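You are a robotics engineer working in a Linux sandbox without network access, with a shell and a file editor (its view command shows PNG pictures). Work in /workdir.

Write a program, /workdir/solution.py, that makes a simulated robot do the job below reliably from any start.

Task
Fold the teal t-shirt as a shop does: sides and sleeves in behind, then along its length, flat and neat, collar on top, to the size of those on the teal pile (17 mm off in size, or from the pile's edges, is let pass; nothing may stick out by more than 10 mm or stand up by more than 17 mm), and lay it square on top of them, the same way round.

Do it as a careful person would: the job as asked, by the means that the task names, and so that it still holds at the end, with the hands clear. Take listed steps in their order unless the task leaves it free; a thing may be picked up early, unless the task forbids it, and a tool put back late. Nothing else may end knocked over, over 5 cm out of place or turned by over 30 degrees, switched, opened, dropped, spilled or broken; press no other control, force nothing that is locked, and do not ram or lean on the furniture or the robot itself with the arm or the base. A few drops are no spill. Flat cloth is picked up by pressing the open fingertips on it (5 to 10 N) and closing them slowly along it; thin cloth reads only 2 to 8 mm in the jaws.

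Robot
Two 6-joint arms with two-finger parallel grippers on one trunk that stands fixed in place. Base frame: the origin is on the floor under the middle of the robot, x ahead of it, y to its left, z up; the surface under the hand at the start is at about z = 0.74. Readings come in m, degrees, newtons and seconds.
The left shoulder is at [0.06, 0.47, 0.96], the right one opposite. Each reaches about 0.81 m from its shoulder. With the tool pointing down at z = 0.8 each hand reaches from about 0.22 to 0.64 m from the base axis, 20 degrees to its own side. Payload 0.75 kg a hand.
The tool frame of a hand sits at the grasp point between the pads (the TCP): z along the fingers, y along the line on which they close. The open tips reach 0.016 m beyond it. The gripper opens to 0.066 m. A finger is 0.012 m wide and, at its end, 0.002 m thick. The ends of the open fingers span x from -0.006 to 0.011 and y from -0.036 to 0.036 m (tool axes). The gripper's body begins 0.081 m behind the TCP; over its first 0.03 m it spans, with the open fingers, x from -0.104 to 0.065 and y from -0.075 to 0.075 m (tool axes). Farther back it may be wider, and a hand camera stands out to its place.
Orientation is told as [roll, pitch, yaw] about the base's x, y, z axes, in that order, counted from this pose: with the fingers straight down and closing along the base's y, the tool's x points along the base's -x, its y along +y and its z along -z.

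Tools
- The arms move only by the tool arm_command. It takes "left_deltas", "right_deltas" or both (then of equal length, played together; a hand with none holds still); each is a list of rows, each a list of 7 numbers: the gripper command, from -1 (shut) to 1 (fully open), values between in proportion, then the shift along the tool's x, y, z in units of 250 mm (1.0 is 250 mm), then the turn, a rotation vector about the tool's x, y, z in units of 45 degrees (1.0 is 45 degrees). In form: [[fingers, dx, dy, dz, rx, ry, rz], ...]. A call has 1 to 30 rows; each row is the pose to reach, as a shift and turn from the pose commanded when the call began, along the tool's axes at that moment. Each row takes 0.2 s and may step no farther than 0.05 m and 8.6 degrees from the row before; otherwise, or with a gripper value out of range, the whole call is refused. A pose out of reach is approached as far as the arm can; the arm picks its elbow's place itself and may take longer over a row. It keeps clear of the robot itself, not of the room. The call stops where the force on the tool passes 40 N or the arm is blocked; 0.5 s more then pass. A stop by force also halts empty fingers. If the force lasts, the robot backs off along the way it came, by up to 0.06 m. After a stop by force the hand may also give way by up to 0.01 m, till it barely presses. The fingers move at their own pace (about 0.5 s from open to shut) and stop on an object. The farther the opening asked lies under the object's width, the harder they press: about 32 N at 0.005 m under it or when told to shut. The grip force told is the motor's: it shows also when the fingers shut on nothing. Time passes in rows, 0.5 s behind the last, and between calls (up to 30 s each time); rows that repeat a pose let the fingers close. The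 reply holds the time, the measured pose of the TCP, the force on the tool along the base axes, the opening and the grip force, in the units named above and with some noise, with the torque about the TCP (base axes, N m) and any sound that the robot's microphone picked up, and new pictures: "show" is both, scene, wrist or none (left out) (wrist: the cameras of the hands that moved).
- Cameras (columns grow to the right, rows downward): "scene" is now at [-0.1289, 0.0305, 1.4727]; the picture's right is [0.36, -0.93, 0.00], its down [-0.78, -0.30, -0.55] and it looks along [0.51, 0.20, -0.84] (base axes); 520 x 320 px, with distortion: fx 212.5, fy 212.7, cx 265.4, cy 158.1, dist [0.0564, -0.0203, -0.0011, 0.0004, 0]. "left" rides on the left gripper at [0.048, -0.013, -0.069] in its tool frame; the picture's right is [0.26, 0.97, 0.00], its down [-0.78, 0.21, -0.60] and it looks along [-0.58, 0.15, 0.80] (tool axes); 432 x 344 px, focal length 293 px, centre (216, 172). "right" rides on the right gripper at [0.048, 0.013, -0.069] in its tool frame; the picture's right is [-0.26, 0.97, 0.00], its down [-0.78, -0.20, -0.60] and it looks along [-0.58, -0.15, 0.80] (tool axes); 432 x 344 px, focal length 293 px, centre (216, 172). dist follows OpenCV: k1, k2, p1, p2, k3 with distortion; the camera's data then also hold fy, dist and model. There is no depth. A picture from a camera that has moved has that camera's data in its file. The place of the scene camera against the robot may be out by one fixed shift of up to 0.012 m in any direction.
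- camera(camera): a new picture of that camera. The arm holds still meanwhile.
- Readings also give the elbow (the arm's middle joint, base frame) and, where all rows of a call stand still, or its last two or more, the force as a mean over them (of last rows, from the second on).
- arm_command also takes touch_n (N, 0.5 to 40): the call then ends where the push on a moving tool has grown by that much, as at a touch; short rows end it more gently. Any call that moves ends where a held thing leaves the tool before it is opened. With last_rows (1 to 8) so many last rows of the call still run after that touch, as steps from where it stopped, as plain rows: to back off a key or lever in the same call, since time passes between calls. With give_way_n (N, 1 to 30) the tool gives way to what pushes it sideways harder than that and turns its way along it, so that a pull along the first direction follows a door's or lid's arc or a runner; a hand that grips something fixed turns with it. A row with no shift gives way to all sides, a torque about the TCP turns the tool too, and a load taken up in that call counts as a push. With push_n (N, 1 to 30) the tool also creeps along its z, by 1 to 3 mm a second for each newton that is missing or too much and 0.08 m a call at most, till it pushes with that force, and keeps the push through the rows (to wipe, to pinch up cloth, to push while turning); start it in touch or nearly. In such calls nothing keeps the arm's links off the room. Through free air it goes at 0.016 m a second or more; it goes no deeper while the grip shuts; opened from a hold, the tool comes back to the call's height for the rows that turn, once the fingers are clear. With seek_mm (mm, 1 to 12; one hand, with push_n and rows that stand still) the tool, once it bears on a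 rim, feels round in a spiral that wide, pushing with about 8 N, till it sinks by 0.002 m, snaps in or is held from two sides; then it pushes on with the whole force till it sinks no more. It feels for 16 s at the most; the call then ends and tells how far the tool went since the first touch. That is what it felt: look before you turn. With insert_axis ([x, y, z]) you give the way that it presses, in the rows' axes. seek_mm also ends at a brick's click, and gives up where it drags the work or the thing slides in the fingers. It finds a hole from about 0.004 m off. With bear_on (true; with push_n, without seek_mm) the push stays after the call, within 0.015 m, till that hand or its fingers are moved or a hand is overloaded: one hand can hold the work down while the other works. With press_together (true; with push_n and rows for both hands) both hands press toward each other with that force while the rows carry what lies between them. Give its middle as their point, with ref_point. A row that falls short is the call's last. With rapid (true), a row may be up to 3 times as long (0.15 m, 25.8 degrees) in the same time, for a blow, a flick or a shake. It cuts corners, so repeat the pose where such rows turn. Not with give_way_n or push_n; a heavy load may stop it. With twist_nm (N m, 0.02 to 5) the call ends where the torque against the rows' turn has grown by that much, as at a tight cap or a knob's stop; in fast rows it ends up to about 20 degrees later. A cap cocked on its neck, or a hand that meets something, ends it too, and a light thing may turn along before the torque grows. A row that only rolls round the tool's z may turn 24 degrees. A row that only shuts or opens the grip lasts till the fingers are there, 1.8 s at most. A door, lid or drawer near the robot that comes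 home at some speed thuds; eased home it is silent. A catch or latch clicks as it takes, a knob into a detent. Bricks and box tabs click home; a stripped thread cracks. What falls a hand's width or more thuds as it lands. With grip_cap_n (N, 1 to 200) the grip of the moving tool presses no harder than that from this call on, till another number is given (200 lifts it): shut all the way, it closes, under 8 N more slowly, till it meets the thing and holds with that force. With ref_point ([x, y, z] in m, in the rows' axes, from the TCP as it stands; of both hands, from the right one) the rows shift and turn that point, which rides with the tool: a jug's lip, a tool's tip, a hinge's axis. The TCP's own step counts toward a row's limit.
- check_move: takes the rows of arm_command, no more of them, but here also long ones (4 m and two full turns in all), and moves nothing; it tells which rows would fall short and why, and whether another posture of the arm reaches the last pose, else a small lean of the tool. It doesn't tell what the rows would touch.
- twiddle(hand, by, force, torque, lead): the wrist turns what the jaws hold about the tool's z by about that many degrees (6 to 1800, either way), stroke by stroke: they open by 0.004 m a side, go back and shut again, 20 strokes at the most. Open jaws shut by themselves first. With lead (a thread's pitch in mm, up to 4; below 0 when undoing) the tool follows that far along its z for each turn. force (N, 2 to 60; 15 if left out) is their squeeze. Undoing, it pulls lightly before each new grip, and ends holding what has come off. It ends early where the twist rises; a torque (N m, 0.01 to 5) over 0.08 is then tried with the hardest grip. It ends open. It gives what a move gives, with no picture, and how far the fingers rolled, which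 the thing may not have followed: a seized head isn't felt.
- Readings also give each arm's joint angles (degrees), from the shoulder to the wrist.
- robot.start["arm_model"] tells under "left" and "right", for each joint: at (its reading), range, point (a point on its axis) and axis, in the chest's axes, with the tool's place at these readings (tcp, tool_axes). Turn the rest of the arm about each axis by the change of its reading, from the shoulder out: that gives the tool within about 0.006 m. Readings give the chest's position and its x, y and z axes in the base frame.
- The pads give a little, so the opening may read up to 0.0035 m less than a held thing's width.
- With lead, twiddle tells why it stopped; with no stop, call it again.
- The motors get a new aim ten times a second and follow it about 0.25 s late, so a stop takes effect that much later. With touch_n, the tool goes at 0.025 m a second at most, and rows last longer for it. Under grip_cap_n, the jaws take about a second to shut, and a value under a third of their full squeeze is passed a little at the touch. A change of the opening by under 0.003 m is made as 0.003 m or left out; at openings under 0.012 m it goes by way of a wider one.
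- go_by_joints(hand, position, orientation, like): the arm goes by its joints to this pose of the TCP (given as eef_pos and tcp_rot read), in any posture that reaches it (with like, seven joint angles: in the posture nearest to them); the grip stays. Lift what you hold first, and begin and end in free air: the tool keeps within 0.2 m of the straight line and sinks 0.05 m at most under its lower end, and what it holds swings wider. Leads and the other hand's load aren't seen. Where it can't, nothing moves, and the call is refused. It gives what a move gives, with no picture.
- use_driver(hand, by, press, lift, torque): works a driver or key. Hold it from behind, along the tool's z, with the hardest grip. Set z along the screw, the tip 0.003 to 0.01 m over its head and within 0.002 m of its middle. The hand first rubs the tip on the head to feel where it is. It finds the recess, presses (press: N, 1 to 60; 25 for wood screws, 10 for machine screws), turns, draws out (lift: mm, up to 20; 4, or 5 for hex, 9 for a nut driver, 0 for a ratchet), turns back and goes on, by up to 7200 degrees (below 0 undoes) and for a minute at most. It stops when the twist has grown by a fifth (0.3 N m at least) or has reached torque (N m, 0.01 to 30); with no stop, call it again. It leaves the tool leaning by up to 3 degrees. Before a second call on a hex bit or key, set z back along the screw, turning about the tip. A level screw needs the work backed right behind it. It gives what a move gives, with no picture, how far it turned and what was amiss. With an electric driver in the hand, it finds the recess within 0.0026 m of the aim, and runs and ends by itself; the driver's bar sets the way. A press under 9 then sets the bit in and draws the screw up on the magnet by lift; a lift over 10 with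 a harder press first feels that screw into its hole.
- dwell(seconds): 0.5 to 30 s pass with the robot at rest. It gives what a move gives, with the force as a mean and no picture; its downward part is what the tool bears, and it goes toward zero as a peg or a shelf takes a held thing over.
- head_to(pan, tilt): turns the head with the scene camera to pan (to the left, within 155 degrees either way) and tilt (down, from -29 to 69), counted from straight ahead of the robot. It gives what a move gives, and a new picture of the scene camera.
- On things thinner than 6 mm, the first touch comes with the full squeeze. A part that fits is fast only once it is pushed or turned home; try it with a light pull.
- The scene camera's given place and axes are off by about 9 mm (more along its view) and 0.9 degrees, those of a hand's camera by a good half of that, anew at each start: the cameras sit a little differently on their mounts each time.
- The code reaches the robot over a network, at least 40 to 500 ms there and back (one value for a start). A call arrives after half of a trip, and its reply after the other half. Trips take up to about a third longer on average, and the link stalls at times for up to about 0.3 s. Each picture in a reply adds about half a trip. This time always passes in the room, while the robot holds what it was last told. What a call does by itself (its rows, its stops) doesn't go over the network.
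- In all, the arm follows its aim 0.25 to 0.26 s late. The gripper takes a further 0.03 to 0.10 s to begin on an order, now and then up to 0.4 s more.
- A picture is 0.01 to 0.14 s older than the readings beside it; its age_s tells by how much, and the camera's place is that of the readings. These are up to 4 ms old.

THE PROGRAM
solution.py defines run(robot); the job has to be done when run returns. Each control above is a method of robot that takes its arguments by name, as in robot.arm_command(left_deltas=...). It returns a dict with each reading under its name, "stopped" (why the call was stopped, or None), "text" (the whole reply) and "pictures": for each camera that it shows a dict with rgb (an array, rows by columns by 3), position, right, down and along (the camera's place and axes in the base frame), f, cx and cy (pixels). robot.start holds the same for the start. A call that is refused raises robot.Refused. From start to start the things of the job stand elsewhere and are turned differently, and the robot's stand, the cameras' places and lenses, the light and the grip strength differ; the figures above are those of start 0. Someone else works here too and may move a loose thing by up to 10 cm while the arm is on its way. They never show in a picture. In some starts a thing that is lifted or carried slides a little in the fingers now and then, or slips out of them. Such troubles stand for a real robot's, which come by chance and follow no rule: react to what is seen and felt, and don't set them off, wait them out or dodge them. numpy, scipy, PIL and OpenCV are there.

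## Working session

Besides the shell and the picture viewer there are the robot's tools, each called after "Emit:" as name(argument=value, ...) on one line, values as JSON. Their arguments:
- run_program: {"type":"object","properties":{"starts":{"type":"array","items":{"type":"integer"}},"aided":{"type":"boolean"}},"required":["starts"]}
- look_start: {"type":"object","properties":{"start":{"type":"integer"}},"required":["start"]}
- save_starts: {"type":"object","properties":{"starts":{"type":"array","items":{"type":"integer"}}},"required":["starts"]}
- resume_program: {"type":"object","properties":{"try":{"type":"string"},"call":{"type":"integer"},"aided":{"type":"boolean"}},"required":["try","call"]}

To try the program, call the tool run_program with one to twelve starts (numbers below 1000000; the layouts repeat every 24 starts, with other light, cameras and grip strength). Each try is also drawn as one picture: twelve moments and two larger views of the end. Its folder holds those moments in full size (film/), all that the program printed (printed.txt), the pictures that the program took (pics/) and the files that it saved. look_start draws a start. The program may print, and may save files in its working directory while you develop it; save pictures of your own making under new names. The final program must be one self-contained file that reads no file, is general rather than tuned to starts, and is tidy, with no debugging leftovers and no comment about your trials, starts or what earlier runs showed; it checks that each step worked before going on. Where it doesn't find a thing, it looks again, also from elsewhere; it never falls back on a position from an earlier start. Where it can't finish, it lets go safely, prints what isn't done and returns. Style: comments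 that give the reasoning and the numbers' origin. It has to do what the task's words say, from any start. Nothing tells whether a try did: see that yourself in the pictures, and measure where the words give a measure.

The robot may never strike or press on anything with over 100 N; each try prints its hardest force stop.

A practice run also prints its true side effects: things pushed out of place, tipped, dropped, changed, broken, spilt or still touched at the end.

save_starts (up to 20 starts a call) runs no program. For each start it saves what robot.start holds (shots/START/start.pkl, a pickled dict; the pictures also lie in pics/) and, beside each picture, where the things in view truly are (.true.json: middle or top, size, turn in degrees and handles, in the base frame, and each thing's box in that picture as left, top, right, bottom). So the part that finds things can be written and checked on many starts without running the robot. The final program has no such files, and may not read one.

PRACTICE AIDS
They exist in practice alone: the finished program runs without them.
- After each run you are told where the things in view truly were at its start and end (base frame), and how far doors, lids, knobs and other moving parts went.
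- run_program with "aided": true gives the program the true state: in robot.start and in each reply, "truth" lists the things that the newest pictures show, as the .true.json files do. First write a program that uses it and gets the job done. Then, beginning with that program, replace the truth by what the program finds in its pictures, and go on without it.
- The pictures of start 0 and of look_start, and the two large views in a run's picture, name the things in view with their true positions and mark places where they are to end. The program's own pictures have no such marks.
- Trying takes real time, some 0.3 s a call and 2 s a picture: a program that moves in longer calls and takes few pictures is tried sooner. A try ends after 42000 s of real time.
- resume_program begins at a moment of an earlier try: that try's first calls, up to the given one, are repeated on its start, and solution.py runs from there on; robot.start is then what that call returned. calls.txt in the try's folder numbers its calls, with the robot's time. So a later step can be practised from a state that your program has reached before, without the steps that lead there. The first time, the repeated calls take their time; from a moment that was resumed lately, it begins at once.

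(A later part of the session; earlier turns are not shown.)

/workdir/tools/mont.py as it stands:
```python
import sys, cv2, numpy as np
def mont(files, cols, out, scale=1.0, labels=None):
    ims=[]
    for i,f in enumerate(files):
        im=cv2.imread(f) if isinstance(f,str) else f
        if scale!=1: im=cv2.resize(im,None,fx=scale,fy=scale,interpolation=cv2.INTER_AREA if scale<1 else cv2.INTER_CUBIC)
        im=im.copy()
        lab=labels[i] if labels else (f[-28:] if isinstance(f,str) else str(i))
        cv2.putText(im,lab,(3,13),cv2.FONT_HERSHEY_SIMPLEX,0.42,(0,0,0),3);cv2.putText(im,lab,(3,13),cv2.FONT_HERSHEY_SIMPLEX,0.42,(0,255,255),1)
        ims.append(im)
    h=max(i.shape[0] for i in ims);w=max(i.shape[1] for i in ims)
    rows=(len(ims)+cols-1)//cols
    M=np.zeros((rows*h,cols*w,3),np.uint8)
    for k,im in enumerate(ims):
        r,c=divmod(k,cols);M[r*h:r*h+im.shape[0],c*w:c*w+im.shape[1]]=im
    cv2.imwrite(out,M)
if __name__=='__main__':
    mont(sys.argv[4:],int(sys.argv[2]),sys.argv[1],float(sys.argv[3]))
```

```bash
cd /workdir && cat src/b_vision.py && cat src/z_dev.py && cat exp/p5.py && ls tools && ls runs | tail -30
```

```text
# ---------------------------------------------------------------- pictures

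class View:
    """A picture with its camera, corrected by a turn and a shift in the camera's own axes."""

    def __init__(self, picture, correction=np.zeros(6)):
        self.picture = picture
        self.rgb = np.asarray(picture['rgb'], np.float32)
        axes = np.column_stack([picture['right'], picture['down'], picture['along']])
        self.eye = np.array(picture['position']) + axes @ correction[3:]
        self.axes = axes @ Rotation.from_rotvec(correction[:3]).as_matrix()

    def pixels(self, points):
        p = self.picture
        local = (points - self.eye) @ self.axes
        depth = np.maximum(local[..., 2], 1e-3)
        x, y = np.clip(local[..., 0] / depth, -2, 2), np.clip(local[..., 1] / depth, -2, 2)
        k1, k2, p1, p2, k3 = p.get('dist', (0, 0, 0, 0, 0))
        r2 = x * x + y * y
        radial = np.maximum(1 + r2 * (k1 + r2 * (k2 + r2 * k3)), 0.8)
        u = x * radial + 2 * p1 * x * y + p2 * (r2 + 2 * x * x)
        v = y * radial + 2 * p2 * x * y + p1 * (r2 + 2 * y * y)
        return np.stack([u * p['f'] + p['cx'], v * p.get('fy', p['f']) + p['cy']], -1)

    def colours(self, grid, height):
        """The picture laid out on a grid of (x, y) places at this height; black where it ends."""
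        points = np.concatenate([grid, np.full(grid.shape[:2] + (1,), TABLE + height)], -1)
        at = self.pixels(points).astype(np.float32)
        return cv2.remap(self.rgb, at[..., 0], at[..., 1], cv2.INTER_LINEAR)

    def patches(self, grid, height, without=None):
        """The outlines of the teal patches on a grid, as (x, y) points, largest first.

        What the solid with the corners `without` covers in the picture is left out.
        """
        cell = grid[1, 0, 0] - grid[0, 0, 0]
        teal = tealness(self.colours(grid, height))
        if without is not None:
            rays = without - self.eye
            cover = self.eye[:2] + rays[:, :2] * ((TABLE + height - self.eye[2]) / rays[:, 2:])
            cv2.fillConvexPoly(teal, cv2.convexHull(cells_of(cover, grid)), -1.0)
        sure = cv2.morphologyEx((teal > 0.07).astype(np.uint8), cv2.MORPH_OPEN, np.ones((3, 3)))
        # The edge lies half way from wood to cloth; the grey robot does too, so only next to sure cloth.
        mask = (cv2.dilate(sure, np.ones((5, 5))) > 0) & (teal > -0.03)
        contours, _ = cv2.findContours(mask.astype(np.uint8), cv2.RETR_EXTERNAL, cv2.CHAIN_APPROX_NONE)
        contours = sorted(contours, key=cv2.contourArea, reverse=True)
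        return [grid[c[:, 0, 1], c[:, 0, 0]] for c in contours if cv2.contourArea(c) * cell ** 2 > 1e-4]


def grid_round(centre, reach, cell):
    """Places (x, y) in rows and columns, out to reach on each side of centre."""
    xs, ys = (np.arange(c - r, c + r, cell) for c, r in zip(centre, np.broadcast_to(reach, 2)))
    return np.stack(np.meshgrid(xs, ys, indexing='ij'), -1)


def cells_of(places, grid):
    """The column and the row of each place on a grid, as OpenCV takes them."""
    cells = np.round((places - grid[0, 0]) / (grid[1, 0, 0] - grid[0, 0, 0]))
    return np.ascontiguousarray(cells[:, ::-1], np.int32)


def tealness(rgb):
    """About +0.2 on the cloth, -0.25 on wood and 0 on the robot, in light and in shadow."""
    return (np.minimum(rgb[..., 1], rgb[..., 2]) - rgb[..., 0]) / (rgb.sum(-1) + 10)


def area(outline):
    return cv2.contourArea(cv2.convexHull(outline.astype(np.float32)))


def farthest(points, way, band=0.002):
    """The middle of the points that lie farthest along a direction."""
    if not len(points):
        raise Trouble('a part of the shirt is not in view')
    along = points @ way
    return points[along >= along.max() - band].mean(0)


def edge(outline, outward, middle, reach):
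    """A point on the outline's straight edge and its normal, from the stretch within reach of middle."""
    along = left_of(outward)
    places = (outline - middle) @ along
    rim = [farthest(outline[near], outward, 0.001) for near in
           (np.abs(places - place) < 0.003 for place in np.arange(-reach, reach, 0.005)) if near.any()]
    if len(rim) < 8:
        raise Trouble('an edge of the shirt is not in view')
    x, y = ((np.array(rim) - middle) @ np.column_stack([along, outward])).T
    slope, offset = siegelslopes(y, x)          # by medians first, so a hand before the edge does no harm
    close = np.abs(y - offset - slope * x) <= max(0.005, np.median(np.abs(y - offset - slope * x)))
    slope, offset = np.polyfit(x[close], y[close], 1)
    return middle + offset * outward, unit(outward - slope * along)


def printed_area(view, outline, height):
    """How much of what lies well within an outline is not teal (m2)."""
    grid = grid_round((outline.min(0) + outline.max(0)) / 2, np.ptp(outline, axis=0) / 2 + 0.01, 0.002)
    inside = cv2.fillPoly(np.zeros(grid.shape[:2], np.uint8), [cells_of(outline, grid)], 1)
    well_inside = cv2.erode(inside, np.ones((15, 15))) > 0
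    return np.sum(well_inside & (tealness(view.colours(grid, height)) < 0.04)) * 0.002 ** 2


def white_hills(view, outline, height):
    """The places (4 mm2 each) of each print of white hills, 55 cm2 in size, that lies within an outline."""
    grid = grid_round((outline.min(0) + outline.max(0)) / 2, np.ptp(outline, axis=0) / 2 + 0.05, 0.002)
    inside = cv2.fillConvexPoly(np.zeros(grid.shape[:2], np.uint8), cv2.convexHull(cells_of(outline, grid)), 1)
    rgb = view.colours(grid, height)
    # In blue light the white is twice as bright as the cloth, the wood and the print's yellow.
    cloth, white = np.percentile(rgb[inside > 0, 2], (50, 97))
    _, labels = cv2.connectedComponents((rgb[..., 2] > (cloth + white) / 2).astype(np.uint8))
    sizes = np.bincount(labels[inside > 0])
    found = [grid[(labels == label) & (tealness(rgb) < 0.09)] for label in np.flatnonzero(sizes > 600) if label]
    return [hills for hills in found if 800 < len(hills) < 2000]


def visible_tip(pose):
    """The last 5 mm of the fingers are too thin for the scene camera; their middle lies at tool x = 2.5 mm."""
    return pose.tip + pose.axes @ np.array([0.0025, 0.0, -0.005])


def fingertip_pixel(view, empty, pose):
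    """Where the shut fingers end in a scene picture, or None; empty is that picture without the hands."""
    expected, behind = view.pixels(np.array([visible_tip(pose), pose.tip - 0.03 * pose.axes[:, 2]]))
    pointing = unit(expected - behind)
    offsets = np.stack(np.meshgrid(*[np.arange(-16, 16, 0.2)] * 2), -1)
    at = (expected + offsets).astype(np.float32)
    now, before = (cv2.remap(v.rgb, at[..., 0], at[..., 1], cv2.INTER_LINEAR) for v in (view, empty))
    if np.mean(tealness(before) < -0.05) < 0.9:
        return None
    ratio = now[..., 0] / (before[..., 0] + 1)
    # Half way from the wood's brightness to the black fingers'.
    dark = ratio < (np.percentile(ratio, 75) + np.percentile(ratio, 3)) / 2
    count, labels, stats, _ = cv2.connectedComponentsWithStats(dark.astype(np.uint8))
    if count < 2 or np.percentile(ratio, 3) > 0.55:
        return None
    end = farthest(offsets[labels == 1 + np.argmax(stats[1:, cv2.CC_STAT_AREA])], pointing, 0.8)
    return expected + end if np.abs(end).max() < 13 else None


def scene_correction(picture, tips, pixels):
    """The camera's turn and shift that bring the fingertips to their pixels.

    The residuals are weighed by what is stated of them: the arms read to about a pixel, and the
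    camera is off by about 0.9 degrees and, with its fixed shift, by about 12 mm.
    """
    spread = np.array([math.radians(0.7)] * 3 + [0.009] * 3)

    def residuals(scaled):
        return np.append(View(picture, scaled * spread).pixels(tips) - pixels, scaled)
    return least_squares(residuals, np.zeros(6), loss='soft_l1', f_scale=2.0).x * spread


def wrist_correction(pictures, pose):
    """The hand camera's shift across its view that puts the shut fingertips at their peak in its pictures."""
    # The fingers ride with the camera, so they alone are dark in every picture.
    bright = cv2.GaussianBlur(np.max([np.asarray(p['rgb'], np.float32).max(-1) for p in pictures], 0), (0, 0), 1.0)
    view = View(pictures[-1])
    peak = pose.tip + 0.0085 * pose.axes[:, 0]      # the corner of the fingers' end that faces the camera
    expected = view.pixels(peak)
    u, v = np.round(expected).astype(int)
    window = bright[v - 60:v + 70, u - 70:u + 70].astype(np.uint8)
    dark = cv2.threshold(window, 0, 1, cv2.THRESH_BINARY_INV | cv2.THRESH_OTSU)[1]
    _, labels, stats, _ = cv2.connectedComponentsWithStats(dark)
    rows, columns = np.nonzero(labels == 1 + np.argmax(stats[1:, cv2.CC_STAT_AREA]))
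    found = farthest(np.column_stack([columns + u - 70, rows + v - 60]), np.array([0, -1]), 2)
    depth = (peak - view.eye) @ view.axes[:, 2]
    return np.array([0, 0, 0, *((expected - found) * depth / view.picture['f']), 0])


# ======================= development harness (not part of the final program)
import inspect, pickle, time, os
LOGF = open('log.txt', 'w')
def say(*a): print(*[np.round(x, 4).tolist() if isinstance(x, np.ndarray) else x for x in a], file=LOGF, flush=True)
def things(r):
    t = r.get('truth'); return (t['things'] if isinstance(t, dict) else t) or []
def true_shirt(r):
    t = [x for x in things(r) if x['name'] == 'teal t-shirt']; return t[0] if t else None
def variant(batch):
    for k in range(100):
        try: os.close(os.open(f'/tmp/variant_{batch}_{k}', os.O_CREAT | os.O_EXCL)); return k
        except FileExistsError: pass
class Tap:
    def __init__(s, robot):
        s.r = robot; s.start = robot.start; s.Refused = robot.Refused; s.t0 = time.time(); s.log = [('start', dict(robot.start), None)]; s.notes = []
    def __getattr__(s, name):
        def call(**kw):
            f = inspect.currentframe().f_back; names = []; arms = None
            while f and f.f_code.co_name not in ('run', 'core_run'):
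                if f.f_code.co_name == 'move': arms = f.f_locals.get('self'); rows = f.f_locals['rows']; last = f.f_locals['last']
                elif not f.f_code.co_name.startswith(('<', 'wrapped')): names.append(f.f_code.co_name)
                f = f.f_back
            r = getattr(s.r, name)(**kw)
            hs = [h for h in HANDS if h + '_deltas' in kw]
            tag = '.'.join(names[::-1]) + ('!' if 'push_n' in kw else '') + ' ' + ('both' if len(hs) == 2 else hs[0] if hs else name)
            s.log.append((tag, dict(r), {h: tuple(rows[h][last]) for h in hs} if arms else None))
            say(f"[{len(s.log)-1}] {tag} t={r.get('time_s')} real={time.time()-s.t0:.0f}", r.get('stopped') or '', [l for l in r['text'].split('\n') if 'reach' in l or 'sound' in l] or '')
            for h in hs:
                R = tool_axes(r[h + '_tcp_rot']); tip = np.array(r[h + '_eef_pos']) + TIP * R[:, 2]
                m = min(slack(h, p.tip, p.axes) for p in rows[h][1:])
                say('    ', h, 'tip', tip, r[h + '_tcp_rot'], 'err', np.round(1000 * (tip - rows[h][last].tip)).astype(int), 'F', r[h + '_contact_force'], 'gap', r[h + '_finger_gap'], f'!!slack {m:.3f}' if m < -0.002 else '', f"!!j7 {r[h+'_joint angles'][6]}" if abs(r[h+'_joint angles'][6])>168 else '')
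            t = true_shirt(r)
            if t: say('     shirt', t['own_corners'], t['neck'], t['top_z'])
            return r
        return call
    def save(s): pickle.dump(s.log, open('log.pkl', 'wb'))

import glob
def resumed(robot,run):
    for d in glob.glob(f'/workdir/runs/{run}_start*'):
        if f"t={robot.start['time_s']} " not in open(d+'/log.txt').read(): continue
        for i,(t,r,c) in enumerate(pickle.load(open(d+'/log.pkl','rb'))):
            if r['time_s']==robot.start['time_s'] and np.allclose(r['left_eef_pos'],robot.start['left_eef_pos'],atol=0.0006) and np.allclose(r['right_eef_pos'],robot.start['right_eef_pos'],atol=0.0006):
                j=Job(robot); j.correction,p=pickle.load(open(d+'/state.pkl','rb')); j.pile=Frame(*p)
                pickle.dump((j.correction,tuple(j.pile)),open('state.pkl','wb'))
                if c: j.arms.aim.update({h:Pose(*p) for h,p in c.items()})
                j.arms.reading=r
                return j,int(d.split('start')[-1]),t
def tell(j,tag=''):
    r=j.arms.reading; T=true_shirt(r); p=[x for x in things(r) if x['name'].startswith('fold') and x['centre'][2]>0.785]
    if T and p:
        f=Frame(np.array(p[0]['centre'][:2]),direction(p[0]['yaw']+90)); c=np.array(T['corners'])
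        say('TELL',tag,p[0]['centre'],p[0]['yaw'],np.round(1000*np.c_[f.of(c),c[:,2]-0.802]).astype(int).tolist(),T['top_z'])
def slabs(j,tag):
    S=sorted([x for x in things(j.arms.reading) if x['name'].startswith('fold')],key=lambda x:-x['centre'][2])
    say('SLABS',tag,[(x['centre'][0],x['centre'][1],x['yaw']+90) for x in S])
def scan(j,place,height=0.02,back=True):
    axes = pitched(bearing('right', place) - 150, -37)
    camera = axes @ np.array([0.048, 0.013, -0.069 - TIP]); side=np.append(axes[:2,1],0)
    for k in (-1,1):
        st={'right': Pose(over(place, height + 0.33) - camera+0.04*k*side+0.03*np.append(unit(axes[:2,0]),0)*-1, axes, OPEN)}
        j.arms.move(st,st,st,show='wrist')
    if back: j.stand_back()
def _spy(name):
    f=getattr(Job,name)
    def wrapped(self,*a,**k):
        r=f(self,*a,**k); say('  >',name,*[x for x in a if isinstance(x,str)],*([a[1].place] if name=='corner_close_up' else []),'->',short(r)); return r
    setattr(Job,name,wrapped)
def short(r):
    if isinstance(r,Frame): return f"F({r.origin[0]:.3f},{r.origin[1]:.3f},{heading(r.along):.1f})"
    if isinstance(r,tuple): return ' '.join(short(x) for x in r)
    return str(np.round(r,4)) if isinstance(r,(float,np.ndarray)) else str(r)
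for n in ('corner_close_up','rectangle','body_frame','folded','half_folded'): _spy(n)
def _mishap(self,*a): Exception.__init__(self,*a); say('MISHAP',inspect.currentframe().f_back.f_code.co_name,*a)
Trouble.__init__=_mishap
def _after(name,g):
    f=getattr(Job,name)
    def wrapped(self,*a,**k):
        r=f(self,*a,**k); g(self); return r
    setattr(Job,name,wrapped)
def _keep(j): pickle.dump((j.correction,tuple(j.pile)),open('state.pkl','wb')); pickle.dump(tuple(j.home),open('home.pkl','wb')); say('HOME',short(j.home)); slabs(j,'start')
_after('survey',_keep)
_after('fetch_pile',lambda j:slabs(j,'fetched'))
_after('turn_onto_pile',lambda j:tell(j,'laid'))
_after('pat',lambda j:tell(j,'patted'))
_after('return_pile',lambda j:(slabs(j,'home'),tell(j,'end')))
_way=way_home
def way_home(pile,home,most=4,margin=0.0,bound=np.inf):
    r=_way(pile,home,most,margin,bound)
    if not margin: say('PLAN',short(pile),round(r[0],3),[(s.side,round(s.length,3),round(s.bend*s.length),short(s.end())) for s in r[1]])
    return r
whole=run
def run(robot):
    t=Tap(robot)
    try: job(t)
    except Trouble as e: say('TROUBLE',e); print('TROUBLE',e)
    finally: t.save()
def _peek(f,h):
    def g(j): j.look_down(f,h); j.stand_back()
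    return g
_after('fold_far_side',_peek(Frame(np.array([0.37,0.12]),direction(0)),0.0))
_after('stage',_peek(STAGE,0.02))
def job(robot):
    say('variant 0'); whole(robot)
a1.py
core.py
crop.py
cuffs.py
dry.py
dry2.py
dry3.py
dry4.py
dry5.py
dry6.py
dry7.py
dry8.py
lg.sh
lint.py
mc.py
miss.py
mont.py
pics.py
pilefit.py
pinches.py
seq.py
snaps.py
stereo.py
t1.py
t2.py
t3.py
t4.py
t5.py
t6.py
t7.py
t8.py
t9.py
top.py
u1.py
u2.py
u3.py
u4.py
v1.py
vw.py
w1.py
w2.py
x1.py
x2.py
x3.py
x4.py
x5.py
y1.py
y2.py
y3.py
y4.py
y5.py
y6.py
y7.py
z1.py
z2.py
z3.py
z4.py
z5.py
z6.py
z7.py
zoom.py
086_start206
086_start207
086_start208
086_start209
086_start210
086_start211
087_start216
087_start217
087_start218
087_start219
087_start224
087_start225
087_start227
087_start228
087_start230
087_start231
087_start234
087_start235
088_start242
088_start243
088_start245
088_start248
088_start249
088_start251
088_start252
088_start253
088_start254
088_start255
088_start256
088_start257
```

```bash
cd /workdir && cat tools/core.py tools/y7.py tools/z5.py tools/pics.py; python3 tools/y7.py 088 last
```

```text
import glob,pickle,numpy as np,cv2,sys
sys.path.insert(0,'/workdir/tools')
from mont import mont
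for f in sorted(glob.glob('/workdir/src/[a-y]_*.py')): exec(compile(open(f).read(),f,'exec'))
def logs(run,starts=None):
    for d in sorted(glob.glob(f'/workdir/runs/{run}_start*'),key=lambda d:int(d.split('start')[-1])):
        s=int(d.split('start')[-1])
        if starts and s not in starts: continue
        try: yield s,pickle.load(open(d+'/log.pkl','rb'))
        except FileNotFoundError: pass
def things(r):
    t = r.get('truth'); return (t['things'] if isinstance(t, dict) else t) or []
def true_shirt(r):
    t = [x for x in things(r) if x['name'] == 'teal t-shirt']; return t[0] if t else None
def true_pile(L):
    for _,r,_ in L:
        for x in things(r):
            if x['name'].startswith('folded') and x['centre'][2]>0.785: return x
def pose_of(r,h):
    R=tool_axes(r[h+'_tcp_rot']); return Pose(np.array(r[h+'_eef_pos'])+TIP*R[:,2],R)
np.set_printoptions(precision=4,suppress=True,linewidth=200)
exec(open('tools/y2.py').read().split("if __name__")[0])
mm=lambda v:np.round(1000*np.asarray(v)).astype(int)
ims=[];labs=[]
def draw(W,g,h,lab):
    u,v=np.meshgrid(np.arange(0.15,-0.15,-0.0008),np.arange(0.13,-0.13,-0.0008),indexing='ij'); G=g.origin+u[...,None]*g.along+v[...,None]*g.across
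    im=np.ascontiguousarray(np.clip(W.colours(G,h)*1.2,0,255).astype(np.uint8)[...,::-1])
    for m,c in ((0,(0,255,255)),(0.01,(0,0,255))):
        cv2.rectangle(im,(round((0.13-0.0945-m)/0.0008),round((0.15-0.1145-m)/0.0008)),(round((0.13+0.0945+m)/0.0008),round((0.15+0.1145+m)/0.0008)),c,1)
    ims.append(im); labs.append(lab)
mode=sys.argv[2] if len(sys.argv)>2 else 'last'
for run in sys.argv[1].split(','):
  for s,L in logs(run,list(map(int,sys.argv[3].split(','))) if len(sys.argv)>3 else None):
    corr=pickle.load(open(f'/workdir/runs/{run}_start{s}/state.pkl','rb'))[0]
    downs=[i for i,(t,r,_) in enumerate(L) if 'from_above' in t and 'right' in (r.get('pictures') or {})]
    g=None
    for n,i in enumerate(downs):
        V=View(L[i][1]['pictures']['right'],corr['right']); h=PILE_HEIGHT+(0.013 if n else 0)
        F=[x for x in folded_shirts(V,grid_round(BENCH.origin,0.2,0.001),h) if x[0].near(BENCH,0.1,25)]
        if not F: print(run,s,i,'NONE'); continue
        if g is None: g=F[0][0]
        o=F[0][1]; q=g.of(o); pl=np.arange(-0.1,0.101,0.025); T=true_shirt(L[i][1])
        print(run,s,i,'top',T and mm(T['top_z']-0.802),'size',mm(np.ptp(q,axis=0)),'mid',mm((q.min(0)+q.max(0))/2),'over',mm(np.max(np.abs(q)-(0.1145,0.0945))),'print',np.round(np.array(g.way_to(F[0][0]))*(1000,1000,1)),'L',mm(g.rim(o,1,pl)-0.0945),'R',mm(g.rim(o,-1,pl)-0.0945))
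        if mode=='all' or (mode=='laid' and n) or i==downs[-1] or (mode=='ends' and n==1) or (mode=='pile' and n==0): draw(V,g,h,f'{run} {s}.{i}')
mont(ims,min(6,len(ims)),'/tmp/a.png',1.0,labs)
exec(open('tools/y2.py').read().split("if __name__")[0])
import re
mm=lambda v:np.round(1000*np.asarray(v)).astype(int)
ims=[];labs=[]
for run in sys.argv[1].split(','):
  for s,L in logs(run,list(map(int,sys.argv[2].split(','))) if len(sys.argv)>2 else None):
    corr=pickle.load(open(f'/workdir/runs/{run}_start{s}/state.pkl','rb'))[0]
    downs=[i for i,(t,r,_) in enumerate(L) if 'look_down' in t and 'right' in (r.get('pictures') or {})]
    def lastk(p): 
        k=[i for i,(t,r,_) in enumerate(L) if re.search(p,t)]; return k[-1] if k else None
    def after(p):
        k=lastk(p); k=[i for i in downs if k and i>k]; return k[0] if k else None
    if after('turn_onto_pile') is None: continue
    for name,i,h,cam in (('strip',lastk('fold_far_side'),0.01,'scene'),('fold',lastk('fold_length'),0.015,'scene'),('stage',after(r'(^|\.)stage\.'),0.015,'right'),('laid',after('turn_onto_pile'),0.075,'right')):
        if i is None or (name=='stage' and 'from_above' in L[i][0]): continue
        V=View(L[i][1]['pictures'][cam],corr[cam]); T=true_shirt(L[i][1]); c=np.array(T['corners'])[:,:2]; m=c.mean(0)
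        up=unit(np.array(T['neck'][:2])-m); g=Frame(m,up)
        o=np.concatenate([o for o in V.patches(grid_round(m,0.27,0.001),h) if (np.abs(g.of(o.mean(0)))<(0.12,0.09)).all()])
        if name=='strip': g=g.moved(0.1)
        (l,ln),(r_,rn)=(edge(o,k*g.across,g.origin,0.08) for k in (1,-1)); g=Frame((l+r_)/2,-left_of(unit(ln-rn)))
        g=g.moved(g.of(o)[:,0].max()); pl=-np.arange(0.04,0.39 if name=='strip' else 0.23,0.03)
        a,b=g.rim(o,1,pl),g.rim(o,-1,pl)
        if name!='laid': a,b=b,a
        oc=np.array(T['own_corners']); sg=(1 if name=='laid' else -1); q=Frame(np.array(T['neck'][:2]),g.along).of(oc)*(1,sg)
        print(s,f'{name:5s}','len',round(1000*np.ptp(g.of(o)[:,0])),'W',mm(a+b)[:7],'hems',mm(q[:2]).tolist(),'cuffs',mm(q[2:]).tolist())
        u,v=np.meshgrid(np.arange(0.02,-0.27,-0.0012),np.arange(0.125,-0.125,-0.0012)*sg,indexing='ij'); G=g.origin+u[...,None]*g.along+v[...,None]*g.across
        im=np.ascontiguousarray(np.clip(V.colours(G,h)*1.3,0,255).astype(np.uint8)[...,::-1]); cv2.rectangle(im,(25,17),(183,208),(0,255,255),1); ims.append(im); labs.append(f'{s} {name} {round(1000*(T["top_z"]-(0.802 if name=="laid" else 0.74)))}')
mont(ims,min(8,len(ims)),'/tmp/a.png',1.0,labs)
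# pics.py out cols scale run cam tagregex[:k] [starts]   -> montage of pictures in log.pkl; cam 'top' = rectified scene
import sys,pickle,re,glob,os,cv2,numpy as np
sys.path.insert(0,'/workdir/tools')
from mont import mont
from vw import topv
out,cols,scale,run=sys.argv[1],int(sys.argv[2]),float(sys.argv[3]),sys.argv[4]
specs=sys.argv[5].split(',')
ds=sorted(glob.glob(f'/workdir/runs/{run}_start*'),key=lambda d:int(d.split('start')[-1]))
if len(sys.argv)>6: ds=[f'/workdir/runs/{run}_start{s}' for s in sys.argv[6].split(',')]
box=list(map(float,os.environ.get('BOX','0.18,0.72,-0.29,0.29').split(',')))
crop=os.environ.get('CROP')
ims=[];labs=[]
for d in ds:
    try: L=pickle.load(open(d+'/log.pkl','rb'))
    except Exception as e: continue
    v=open(d+'/log.txt').readline().split()[1:2]
    for sp in specs:
        cam,tag,*k=sp.split(':')
        c={'top':'scene','s':'scene','l':'left','r':'right','tl':'left','tr':'right'}[cam]
        hits=[(t,r['pictures'][c]) for t,r,_ in L if re.search(tag,t) and c in (r.get('pictures') or {})]
        if k:
            try: hits=[hits[int(k[0])]]
            except IndexError: hits=[]
        if not hits and len(specs)>1 and ims: ims.append(np.zeros_like(ims[-1])); labs.append('')
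        for t,p in hits:
            p=dict(p); p['rgb']=np.ascontiguousarray(p['rgb'][...,::-1])
            if cam[0]=='t': im=topv(p,float(os.environ.get('Z',0.745)),*box,res=0.002/scale)
            else:
                im=p['rgb']
                if crop: x0,y0,x1,y1=map(int,crop.split(',')); im=im[y0:y1,x0:x1]
                im=cv2.resize(im,None,fx=scale,fy=scale,interpolation=cv2.INTER_AREA if scale<1 else cv2.INTER_CUBIC)
            ims.append(im); labs.append(f"s{d.split('start')[-1]} v{''.join(v)} {t}")
mont(ims,cols,out,1.0,labs)
088 242 79 top -26 size [218 182] mid [-3 -3] over -1 print [0. 0. 0.] L [-12  -9  -9  -7  -7  -7  -7  -7 -29] R [-10  -6  -5  -3  -3  -1  -2  -2 -34]
088 242 103 top 30 size [236 198] mid [-2  9] over 14 print [ 3. 10.  8.] L [-12  -5   4   8   9  13  13   9  -9] R [ -9 -10  -9  -7  -6  -4  -5  -4  -8]
088 243 75 top -25 size [214 179] mid [-4 -2] over -3 print [0. 0. 0.] L [-14 -10 -10  -8  -8  -8  -7  -7 -37] R [ -9  -6  -6  -5  -4  -3  -4  -4 -37]
088 243 99 top 32 size [228 201] mid [-4 -3] over 9 print [ 2.  0. -3.] L [-4 -5 -6 -2 -1  1  3  2 -7] R [-10  -8  -5  -3   0   6   9   6 -33]
088 245 78 top -18 size [219 180] mid [-3 -2] over -2 print [0. 0. 0.] L [-11  -8  -9  -7  -7  -8  -8  -9 -32] R [ -9  -6  -6  -4  -4  -2  -3  -3 -36]
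088 245 102 top 32 size [236 201] mid [ -2 -11] over 17 print [  6. -14.  -5.] L [-12  -8  -9 -10  -9  -6  -5  -6  -5] R [-8 -5 -1  4  9 13 15 17 -5]
088 248 77 top -25 size [218 183] mid [-2 -2] over -1 print [0. 0. 0.] L [-14 -10  -9  -8  -7  -7  -6  -6 -28] R [ -9  -4  -4  -2  -2  -1  -1  -2 -31]
088 248 101 top 33 size [230 205] mid [-2  1] over 9 print [-0. -7. -4.] L [-94 -94  -6  -4  -1   2   7   8 -12] R [-14  -8  -7  -4   2   5   7   7 -25]
088 249 79 top -26 size [214 176] mid [-4 -3] over -3 print [0. 0. 0.] L [-15 -11 -11 -10 -10 -10 -10 -10 -41] R [-12  -8  -8  -5  -5  -4  -4  -4 -38]
088 249 108 top 30 size [236 189] mid [ 2 -9] over 9 print [ 8. -7. -6.] L [-20  -9 -11 -13 -13 -13 -13 -13 -22] R [-16 -11  -8  -3   2   7   9   4 -15]
088 251 70 top -25 size [220 182] mid [-2 -3] over -1 print [0. 0. 0.] L [-12  -9  -9  -7  -6  -7  -6  -6 -27] R [ -8  -5  -5  -3  -3  -1  -1  -1 -33]
088 251 94 top 33 size [234 205] mid [ 0 -4] over 12 print [ 7. -9. -4.] L [-15  -7  -4  -5  -5  -2   2   3   0] R [-11  -7  -2   3   6  10  11  12 -20]
088 253 72 top -18 size [210 172] mid [-5 -2] over -5 print [0. 0. 0.] L [-15 -12 -12 -11 -11 -11 -12 -13 -45] R [-15 -13 -12 -10  -8  -7  -7  -6 -43]
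088 253 96 top 32 size [224 200] mid [-3 -1] over 7 print [9. 9. 6.] L [ -9  -5  -6  -3   1   4   4   3 -20] R [-13  -9  -5  -1   3   7   6  -1 -31]
088 255 81 top -27 size [214 183] mid [-2 -4] over 1 print [0. 0. 0.] L [-94 -94 -11  -9  -8  -8  -8  -7 -35] R [-10  -5  -5  -3  -2   0   0   1 -32]
088 255 105 top 30 size [228 238] mid [ 7 -5] over 29 print [ 5. 18.  4.] L [-83 -94   4   7  11  15  19  20   5] R [-15  -8   3  10  20  24  26  29  -2]
088 257 91 top -13 size [211 177] mid [-5 -2] over -4 print [0. 0. 0.] L [-15 -11 -11  -9  -9  -9  -9  -8 -42] R [-11  -7  -8  -6  -5  -4  -6  -6 -41]
088 257 115 top 35 size [248 216] mid [-1 -4] over 18 print [ 19. -26.  -5.] L [-18 -12  -3   2   4   7   9   7 -30] R [-11  -4   0   6  11  16  18  16   1]
```

```bash
cd /workdir && for s in 255 257; do echo == $s; grep -E "MISHAP|SLABS|PLAN|TELL|body_frame|rectangle|HOME|half_folded|left the|robot's body" runs/088_start$s/log.txt | cut -c1-260; cat runs/088_start$s/printed.txt; done
```

```text
== 255
HOME F(0.569,-0.623,-23.1)
SLABS start []
  > body_frame -> F(0.363,0.243,-91.2) 0.4048
  > body_frame -> F(0.385,0.331,-91.9) 0.4395
  > half_folded -> True
  > rectangle -> F(0.395,0.109,-92.7) 0.4346 0.1688
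  > rectangle -> F(0.385,-0.001,-88.2) 0.2266 0.1823
  > rectangle -> F(0.371,0.094,-21.8) 0.2314 0.1814
SLABS fetched [(0.38, -0.18, 2.0)]
  > rectangle -> F(0.371,0.094,-21.8) 0.2313 0.1819
TELL laid [0.38, -0.18, 0.792] -88.0 [[-97, 89, 14], [-88, -76, 16], [89, -117, 4], [108, 107, -9]] 0.835
TELL patted [0.38, -0.18, 0.792] -88.0 [[-99, 90, 10], [-89, -79, 14], [86, -120, 2], [108, 107, -9]] 0.832
MISHAP lay_on_pile the shirt does not lie square on the pile
PLAN F(0.377,-0.181,2.8) 0.03 [(-90, 0.14, 26, 'F(0.415,-0.315,28.8)'), (-90, 0.24, -39, 'F(0.454,-0.552,-10.2)'), (0, np.float64(0.136), -13, 'F(0.584,-0.591,-23.2)'), (-90, np.float64(0.035), 0, 'F(0.570,-0.624,-23.2)')]
PLAN F(0.416,-0.310,27.6) 0.024 [(-90, 0.24, -39, 'F(0.450,-0.548,-11.4)'), (0, np.float64(0.141), -13, 'F(0.584,-0.591,-24.4)'), (-90, np.float64(0.035), 0, 'F(0.570,-0.623,-24.4)')]
PLAN F(0.439,-0.547,-18.4) 0.021 [(0, np.float64(0.151), 0, 'F(0.582,-0.595,-18.4)'), (-90, np.float64(0.031), 0, 'F(0.572,-0.624,-18.4)')]
SLABS home []
Stopped, since the shirt does not lie square on the pile. Not done: laying the shirt square on the pile.
== 257
HOME F(0.506,-0.574,5.2)
SLABS start [(0.503, -0.567, 6.0), (0.509, -0.569, 7.0), (0.514, -0.564, 4.0)]
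  > body_frame -> F(0.402,0.240,-94.5) 0.408
  > body_frame -> F(0.391,0.325,-92.2) 0.4331
  > half_folded -> True
  > rectangle -> F(0.388,0.106,-95.9) 0.4263 0.1634
  > rectangle -> F(0.388,-0.030,-79.0) 0.2054 0.2113
  > rectangle -> F(0.372,0.083,-12.1) 0.2143 0.1985
SLABS fetched [(0.373, -0.187, 7.0), (0.381, -0.19, 8.0)]
  > rectangle -> F(0.372,0.083,-11.9) 0.2143 0.1989
TELL laid [0.373, -0.187, 0.792] -83.0 [[-88, 72, 20], [-109, -76, 15], [120, -90, -1], [92, 111, -29]] 0.847
TELL patted [0.373, -0.187, 0.792] -83.0 [[-115, -76, 10], [118, -95, -9], [93, 110, -26], [-90, 73, 6]] 0.837
MISHAP lay_on_pile the shirt does not lie square on the pile
PLAN F(0.376,-0.188,7.8) 0.026 [(-90, 0.07, 0, 'F(0.385,-0.258,7.8)'), (-90, 0.14, 26, 'F(0.435,-0.389,33.8)'), (-90, np.float64(0.199), -26, 'F(0.506,-0.574,7.8)')]
PLAN F(0.384,-0.259,4.6) 0.028 [(-90, 0.14, 39, 'F(0.441,-0.387,43.6)'), (-90, 0.14, -39, 'F(0.498,-0.515,4.6)'), (-90, np.float64(0.06), 0, 'F(0.503,-0.575,4.6)')]
PLAN F(0.442,-0.397,42.4) 0.018 [(-90, np.float64(0.188), -39, 'F(0.515,-0.571,3.4)')]
SLABS home [(0.504, -0.556, -4.0), (0.51, -0.559, -1.0), (0.508, -0.497, 10.0)]
TELL end [0.504, -0.556, 0.792] -94.0 [[-115, -75, 11], [119, -95, -8], [93, 105, -29], [-89, 75, 6]] 0.837
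Stopped, since the shirt does not lie square on the pile. Not done: laying the shirt square on the pile.
```

View /tmp/a.png

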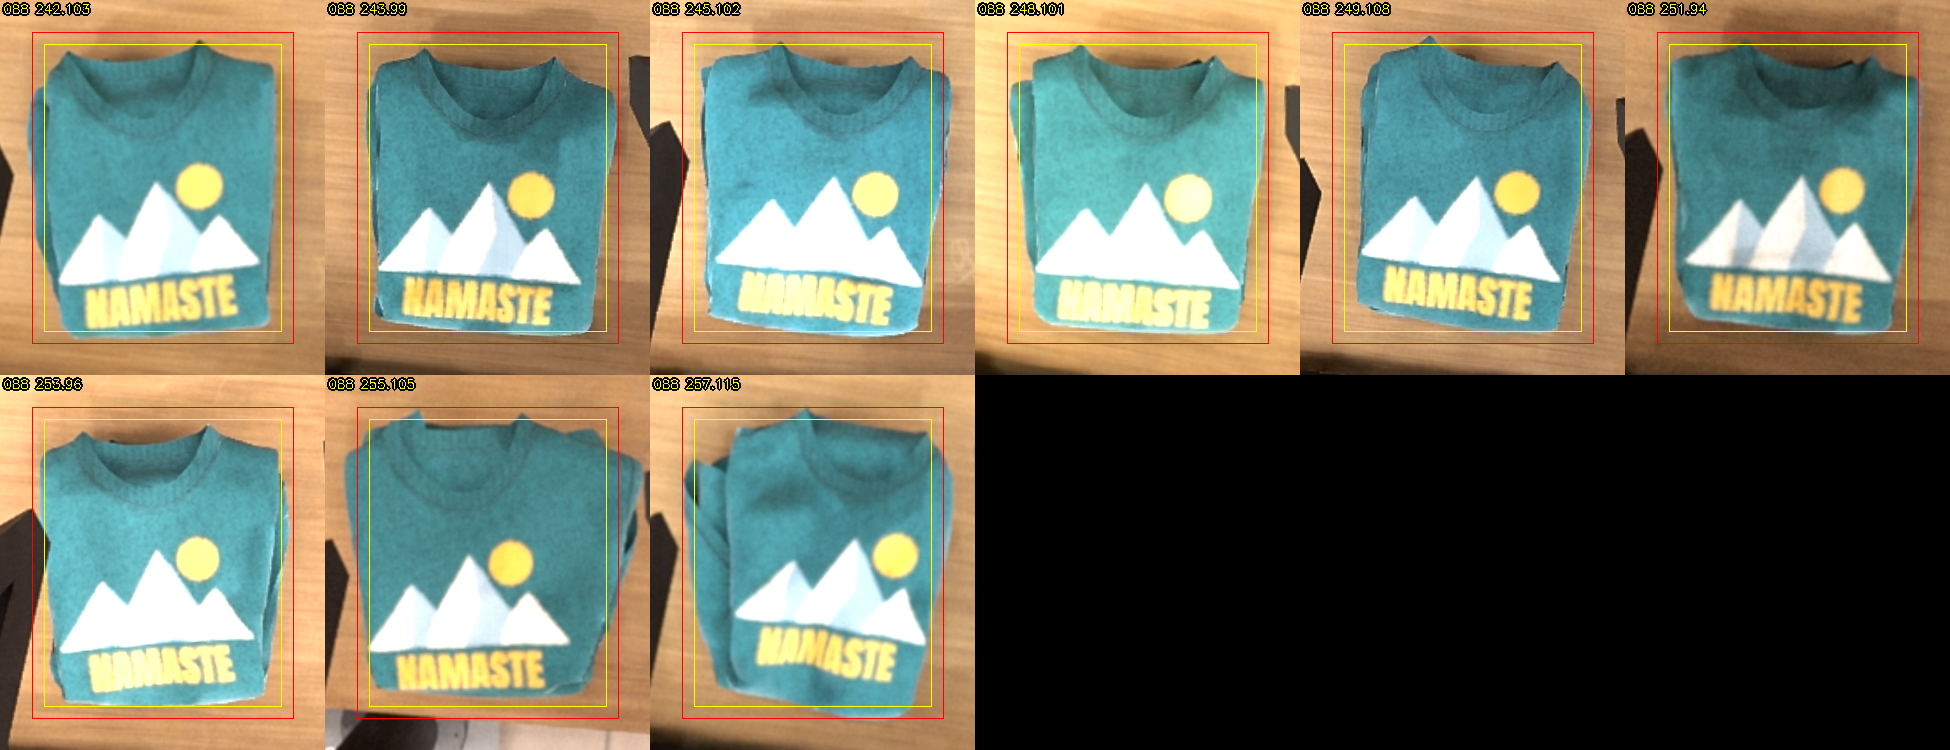

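```bash
cd /workdir && python3 tools/z5.py 088
```

```text
242 strip len 433 W [173 174 171 169 165 161 170] hems [[-408, -40], [-405, -63]] cuffs [[-93, 29], [-110, -89]]
242 fold  len 215 W [190 196 194 188 181 172   0] hems [[0, 9], [-10, -29]] cuffs [[-90, 33], [-109, -82]]
242 stage len 219 W [177 180 180 177 177 172 160] hems [[3, 7], [-10, -29]] cuffs [[-87, 29], [-107, -86]]
242 laid  len 233 W [196 198 196 192 185 174 167] hems [[-16, 42], [-29, -35]] cuffs [[-39, 23], [-96, -77]]
243 strip len 433 W [170 173 171 172 169 164 164] hems [[-407, -23], [-408, -41]] cuffs [[-100, 33], [-97, -69]]
243 fold  len 217 W [181 183 185 183 181 181 117] hems [[12, 3], [9, -15]] cuffs [[-98, 36], [-95, -65]]
243 stage len 216 W [175 176 175 175 175 175  81] hems [[13, 6], [10, -14]] cuffs [[-96, 34], [-93, -67]]
243 laid  len 225 W [200 199 190 184 178 175 168] hems [[3, 58], [-38, -73]] cuffs [[-68, 40], [-93, -48]]
245 strip len 433 W [169 173 173 167 167 166 165] hems [[-396, -10], [-410, -35]] cuffs [[-85, 62], [-90, -55]]
245 fold  len 227 W [163 178 184 189 193 191 136] hems [[-11, 13], [7, -8]] cuffs [[-89, 55], [-79, -61]]
245 stage len 228 W [170 177 180 182 181 180 174] hems [[-9, 14], [6, -10]] cuffs [[-83, 64], [-84, -52]]
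245 laid  len 231 W [200 197 194 185 179 176 167] hems [[-4, 70], [-10, -75]] cuffs [[-69, 70], [-64, -36]]
248 strip len 433 W [173 174 169 165 164 166 164] hems [[-403, -27], [-403, -46]] cuffs [[-85, 60], [-84, -62]]
248 fold  len 214 W [200 195 191 187 183 177   0] hems [[19, 35], [5, 3]] cuffs [[-82, 62], [-83, -62]]
248 stage len 215 W [183 182 181 177 176 170  78] hems [[20, 36], [5, 2]] cuffs [[-83, 63], [-84, -63]]
248 laid  len 229 W [204 200 193 182 177 169 159] hems [[-19, 58], [-26, -36]] cuffs [[-58, 59], [-70, -61]]
249 strip len 439 W [165 169 170 168 164 165 166] hems [[-406, -18], [-396, -37]] cuffs [[-80, 60], [-87, -73]]
249 fold  len 214 W [178 177 177 179 179 178   0] hems [[10, 16], [-16, -29]] cuffs [[-82, 60], [-85, -71]]
249 stage len 218 W [166 168 173 177 179 176 100] hems [[12, 17], [-17, -28]] cuffs [[-76, 65], [-90, -65]]
249 laid  len 229 W [180 185 180 174 167 167 161] hems [[2, 58], [-11, -33]] cuffs [[-63, 66], [-79, -56]]
251 strip len 433 W [187 187 182 175 160 166 167] hems [[-409, -33], [-397, -68]] cuffs [[-63, 47], [-67, -66]]
251 fold  len 217 W [199 202 196 190 186 185  91] hems [[11, 36], [-19, -72]] cuffs [[-61, 49], [-65, -63]]
251 stage len 219 W [193 192 189 187 184 183 162] hems [[16, 35], [-24, -72]] cuffs [[-55, 51], [-69, -60]]
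251 laid  len 230 W [204 201 195 187 183 175 162] hems [[8, 70], [-24, -23]] cuffs [[-47, 51], [-46, -40]]
253 strip len 437 W [166 174 177 175 170 170 169] hems [[-416, -6], [-406, -14]] cuffs [[-86, 36], [-95, -61]]
253 fold  len 214 W [167 176 181 187 190 190   0] hems [[4, 5], [-10, -16]] cuffs [[-86, 34], [-81, -62]]
253 stage len 212 W [178 179 179 178 178 170   0] hems [[5, 8], [-12, -18]] cuffs [[-83, 41], [-89, -56]]
253 laid  len 225 W [194 199 192 186 179 175 157] hems [[-10, 55], [-12, -101]] cuffs [[-41, 11], [-78, -63]]
255 strip len 430 W [181 178 175 174 170 167 166] hems [[-413, -14], [-410, -18]] cuffs [[-74, 39], [-105, -71]]
255 fold  len 224 W [169 179 179 180 183 183 112] hems [[19, 6], [22, -20]] cuffs [[-75, 39], [-90, -75]]
255 stage len 219 W [162 175 175 176 177 178  78] hems [[22, 7], [19, -22]] cuffs [[-72, 42], [-94, -72]]
255 laid  len 226 W [238 232 227 213 200 182 167] hems [[10, 41], [-1, -109]] cuffs [[-15, -43], [-61, -60]]
257 strip len 419 W [195 196 183 176 173 169 168] hems [[-386, -77], [-380, -103]] cuffs [[-76, 3], [-72, -62]]
257 fold  len 205 W [217 217 212 205 183 165   0] hems [[-24, 6], [-57, -83]] cuffs [[-77, -1], [-67, -61]]
257 stage len 203 W [204 202 192 188 170 159   0] hems [[-20, 6], [-59, -87]] cuffs [[-76, -3], [-67, -64]]
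257 laid  len 245 W [183 217 212 202 192 180 161] hems [[-42, 143], [-91, -26]] cuffs [[-61, 16], [-69, -19]]
```

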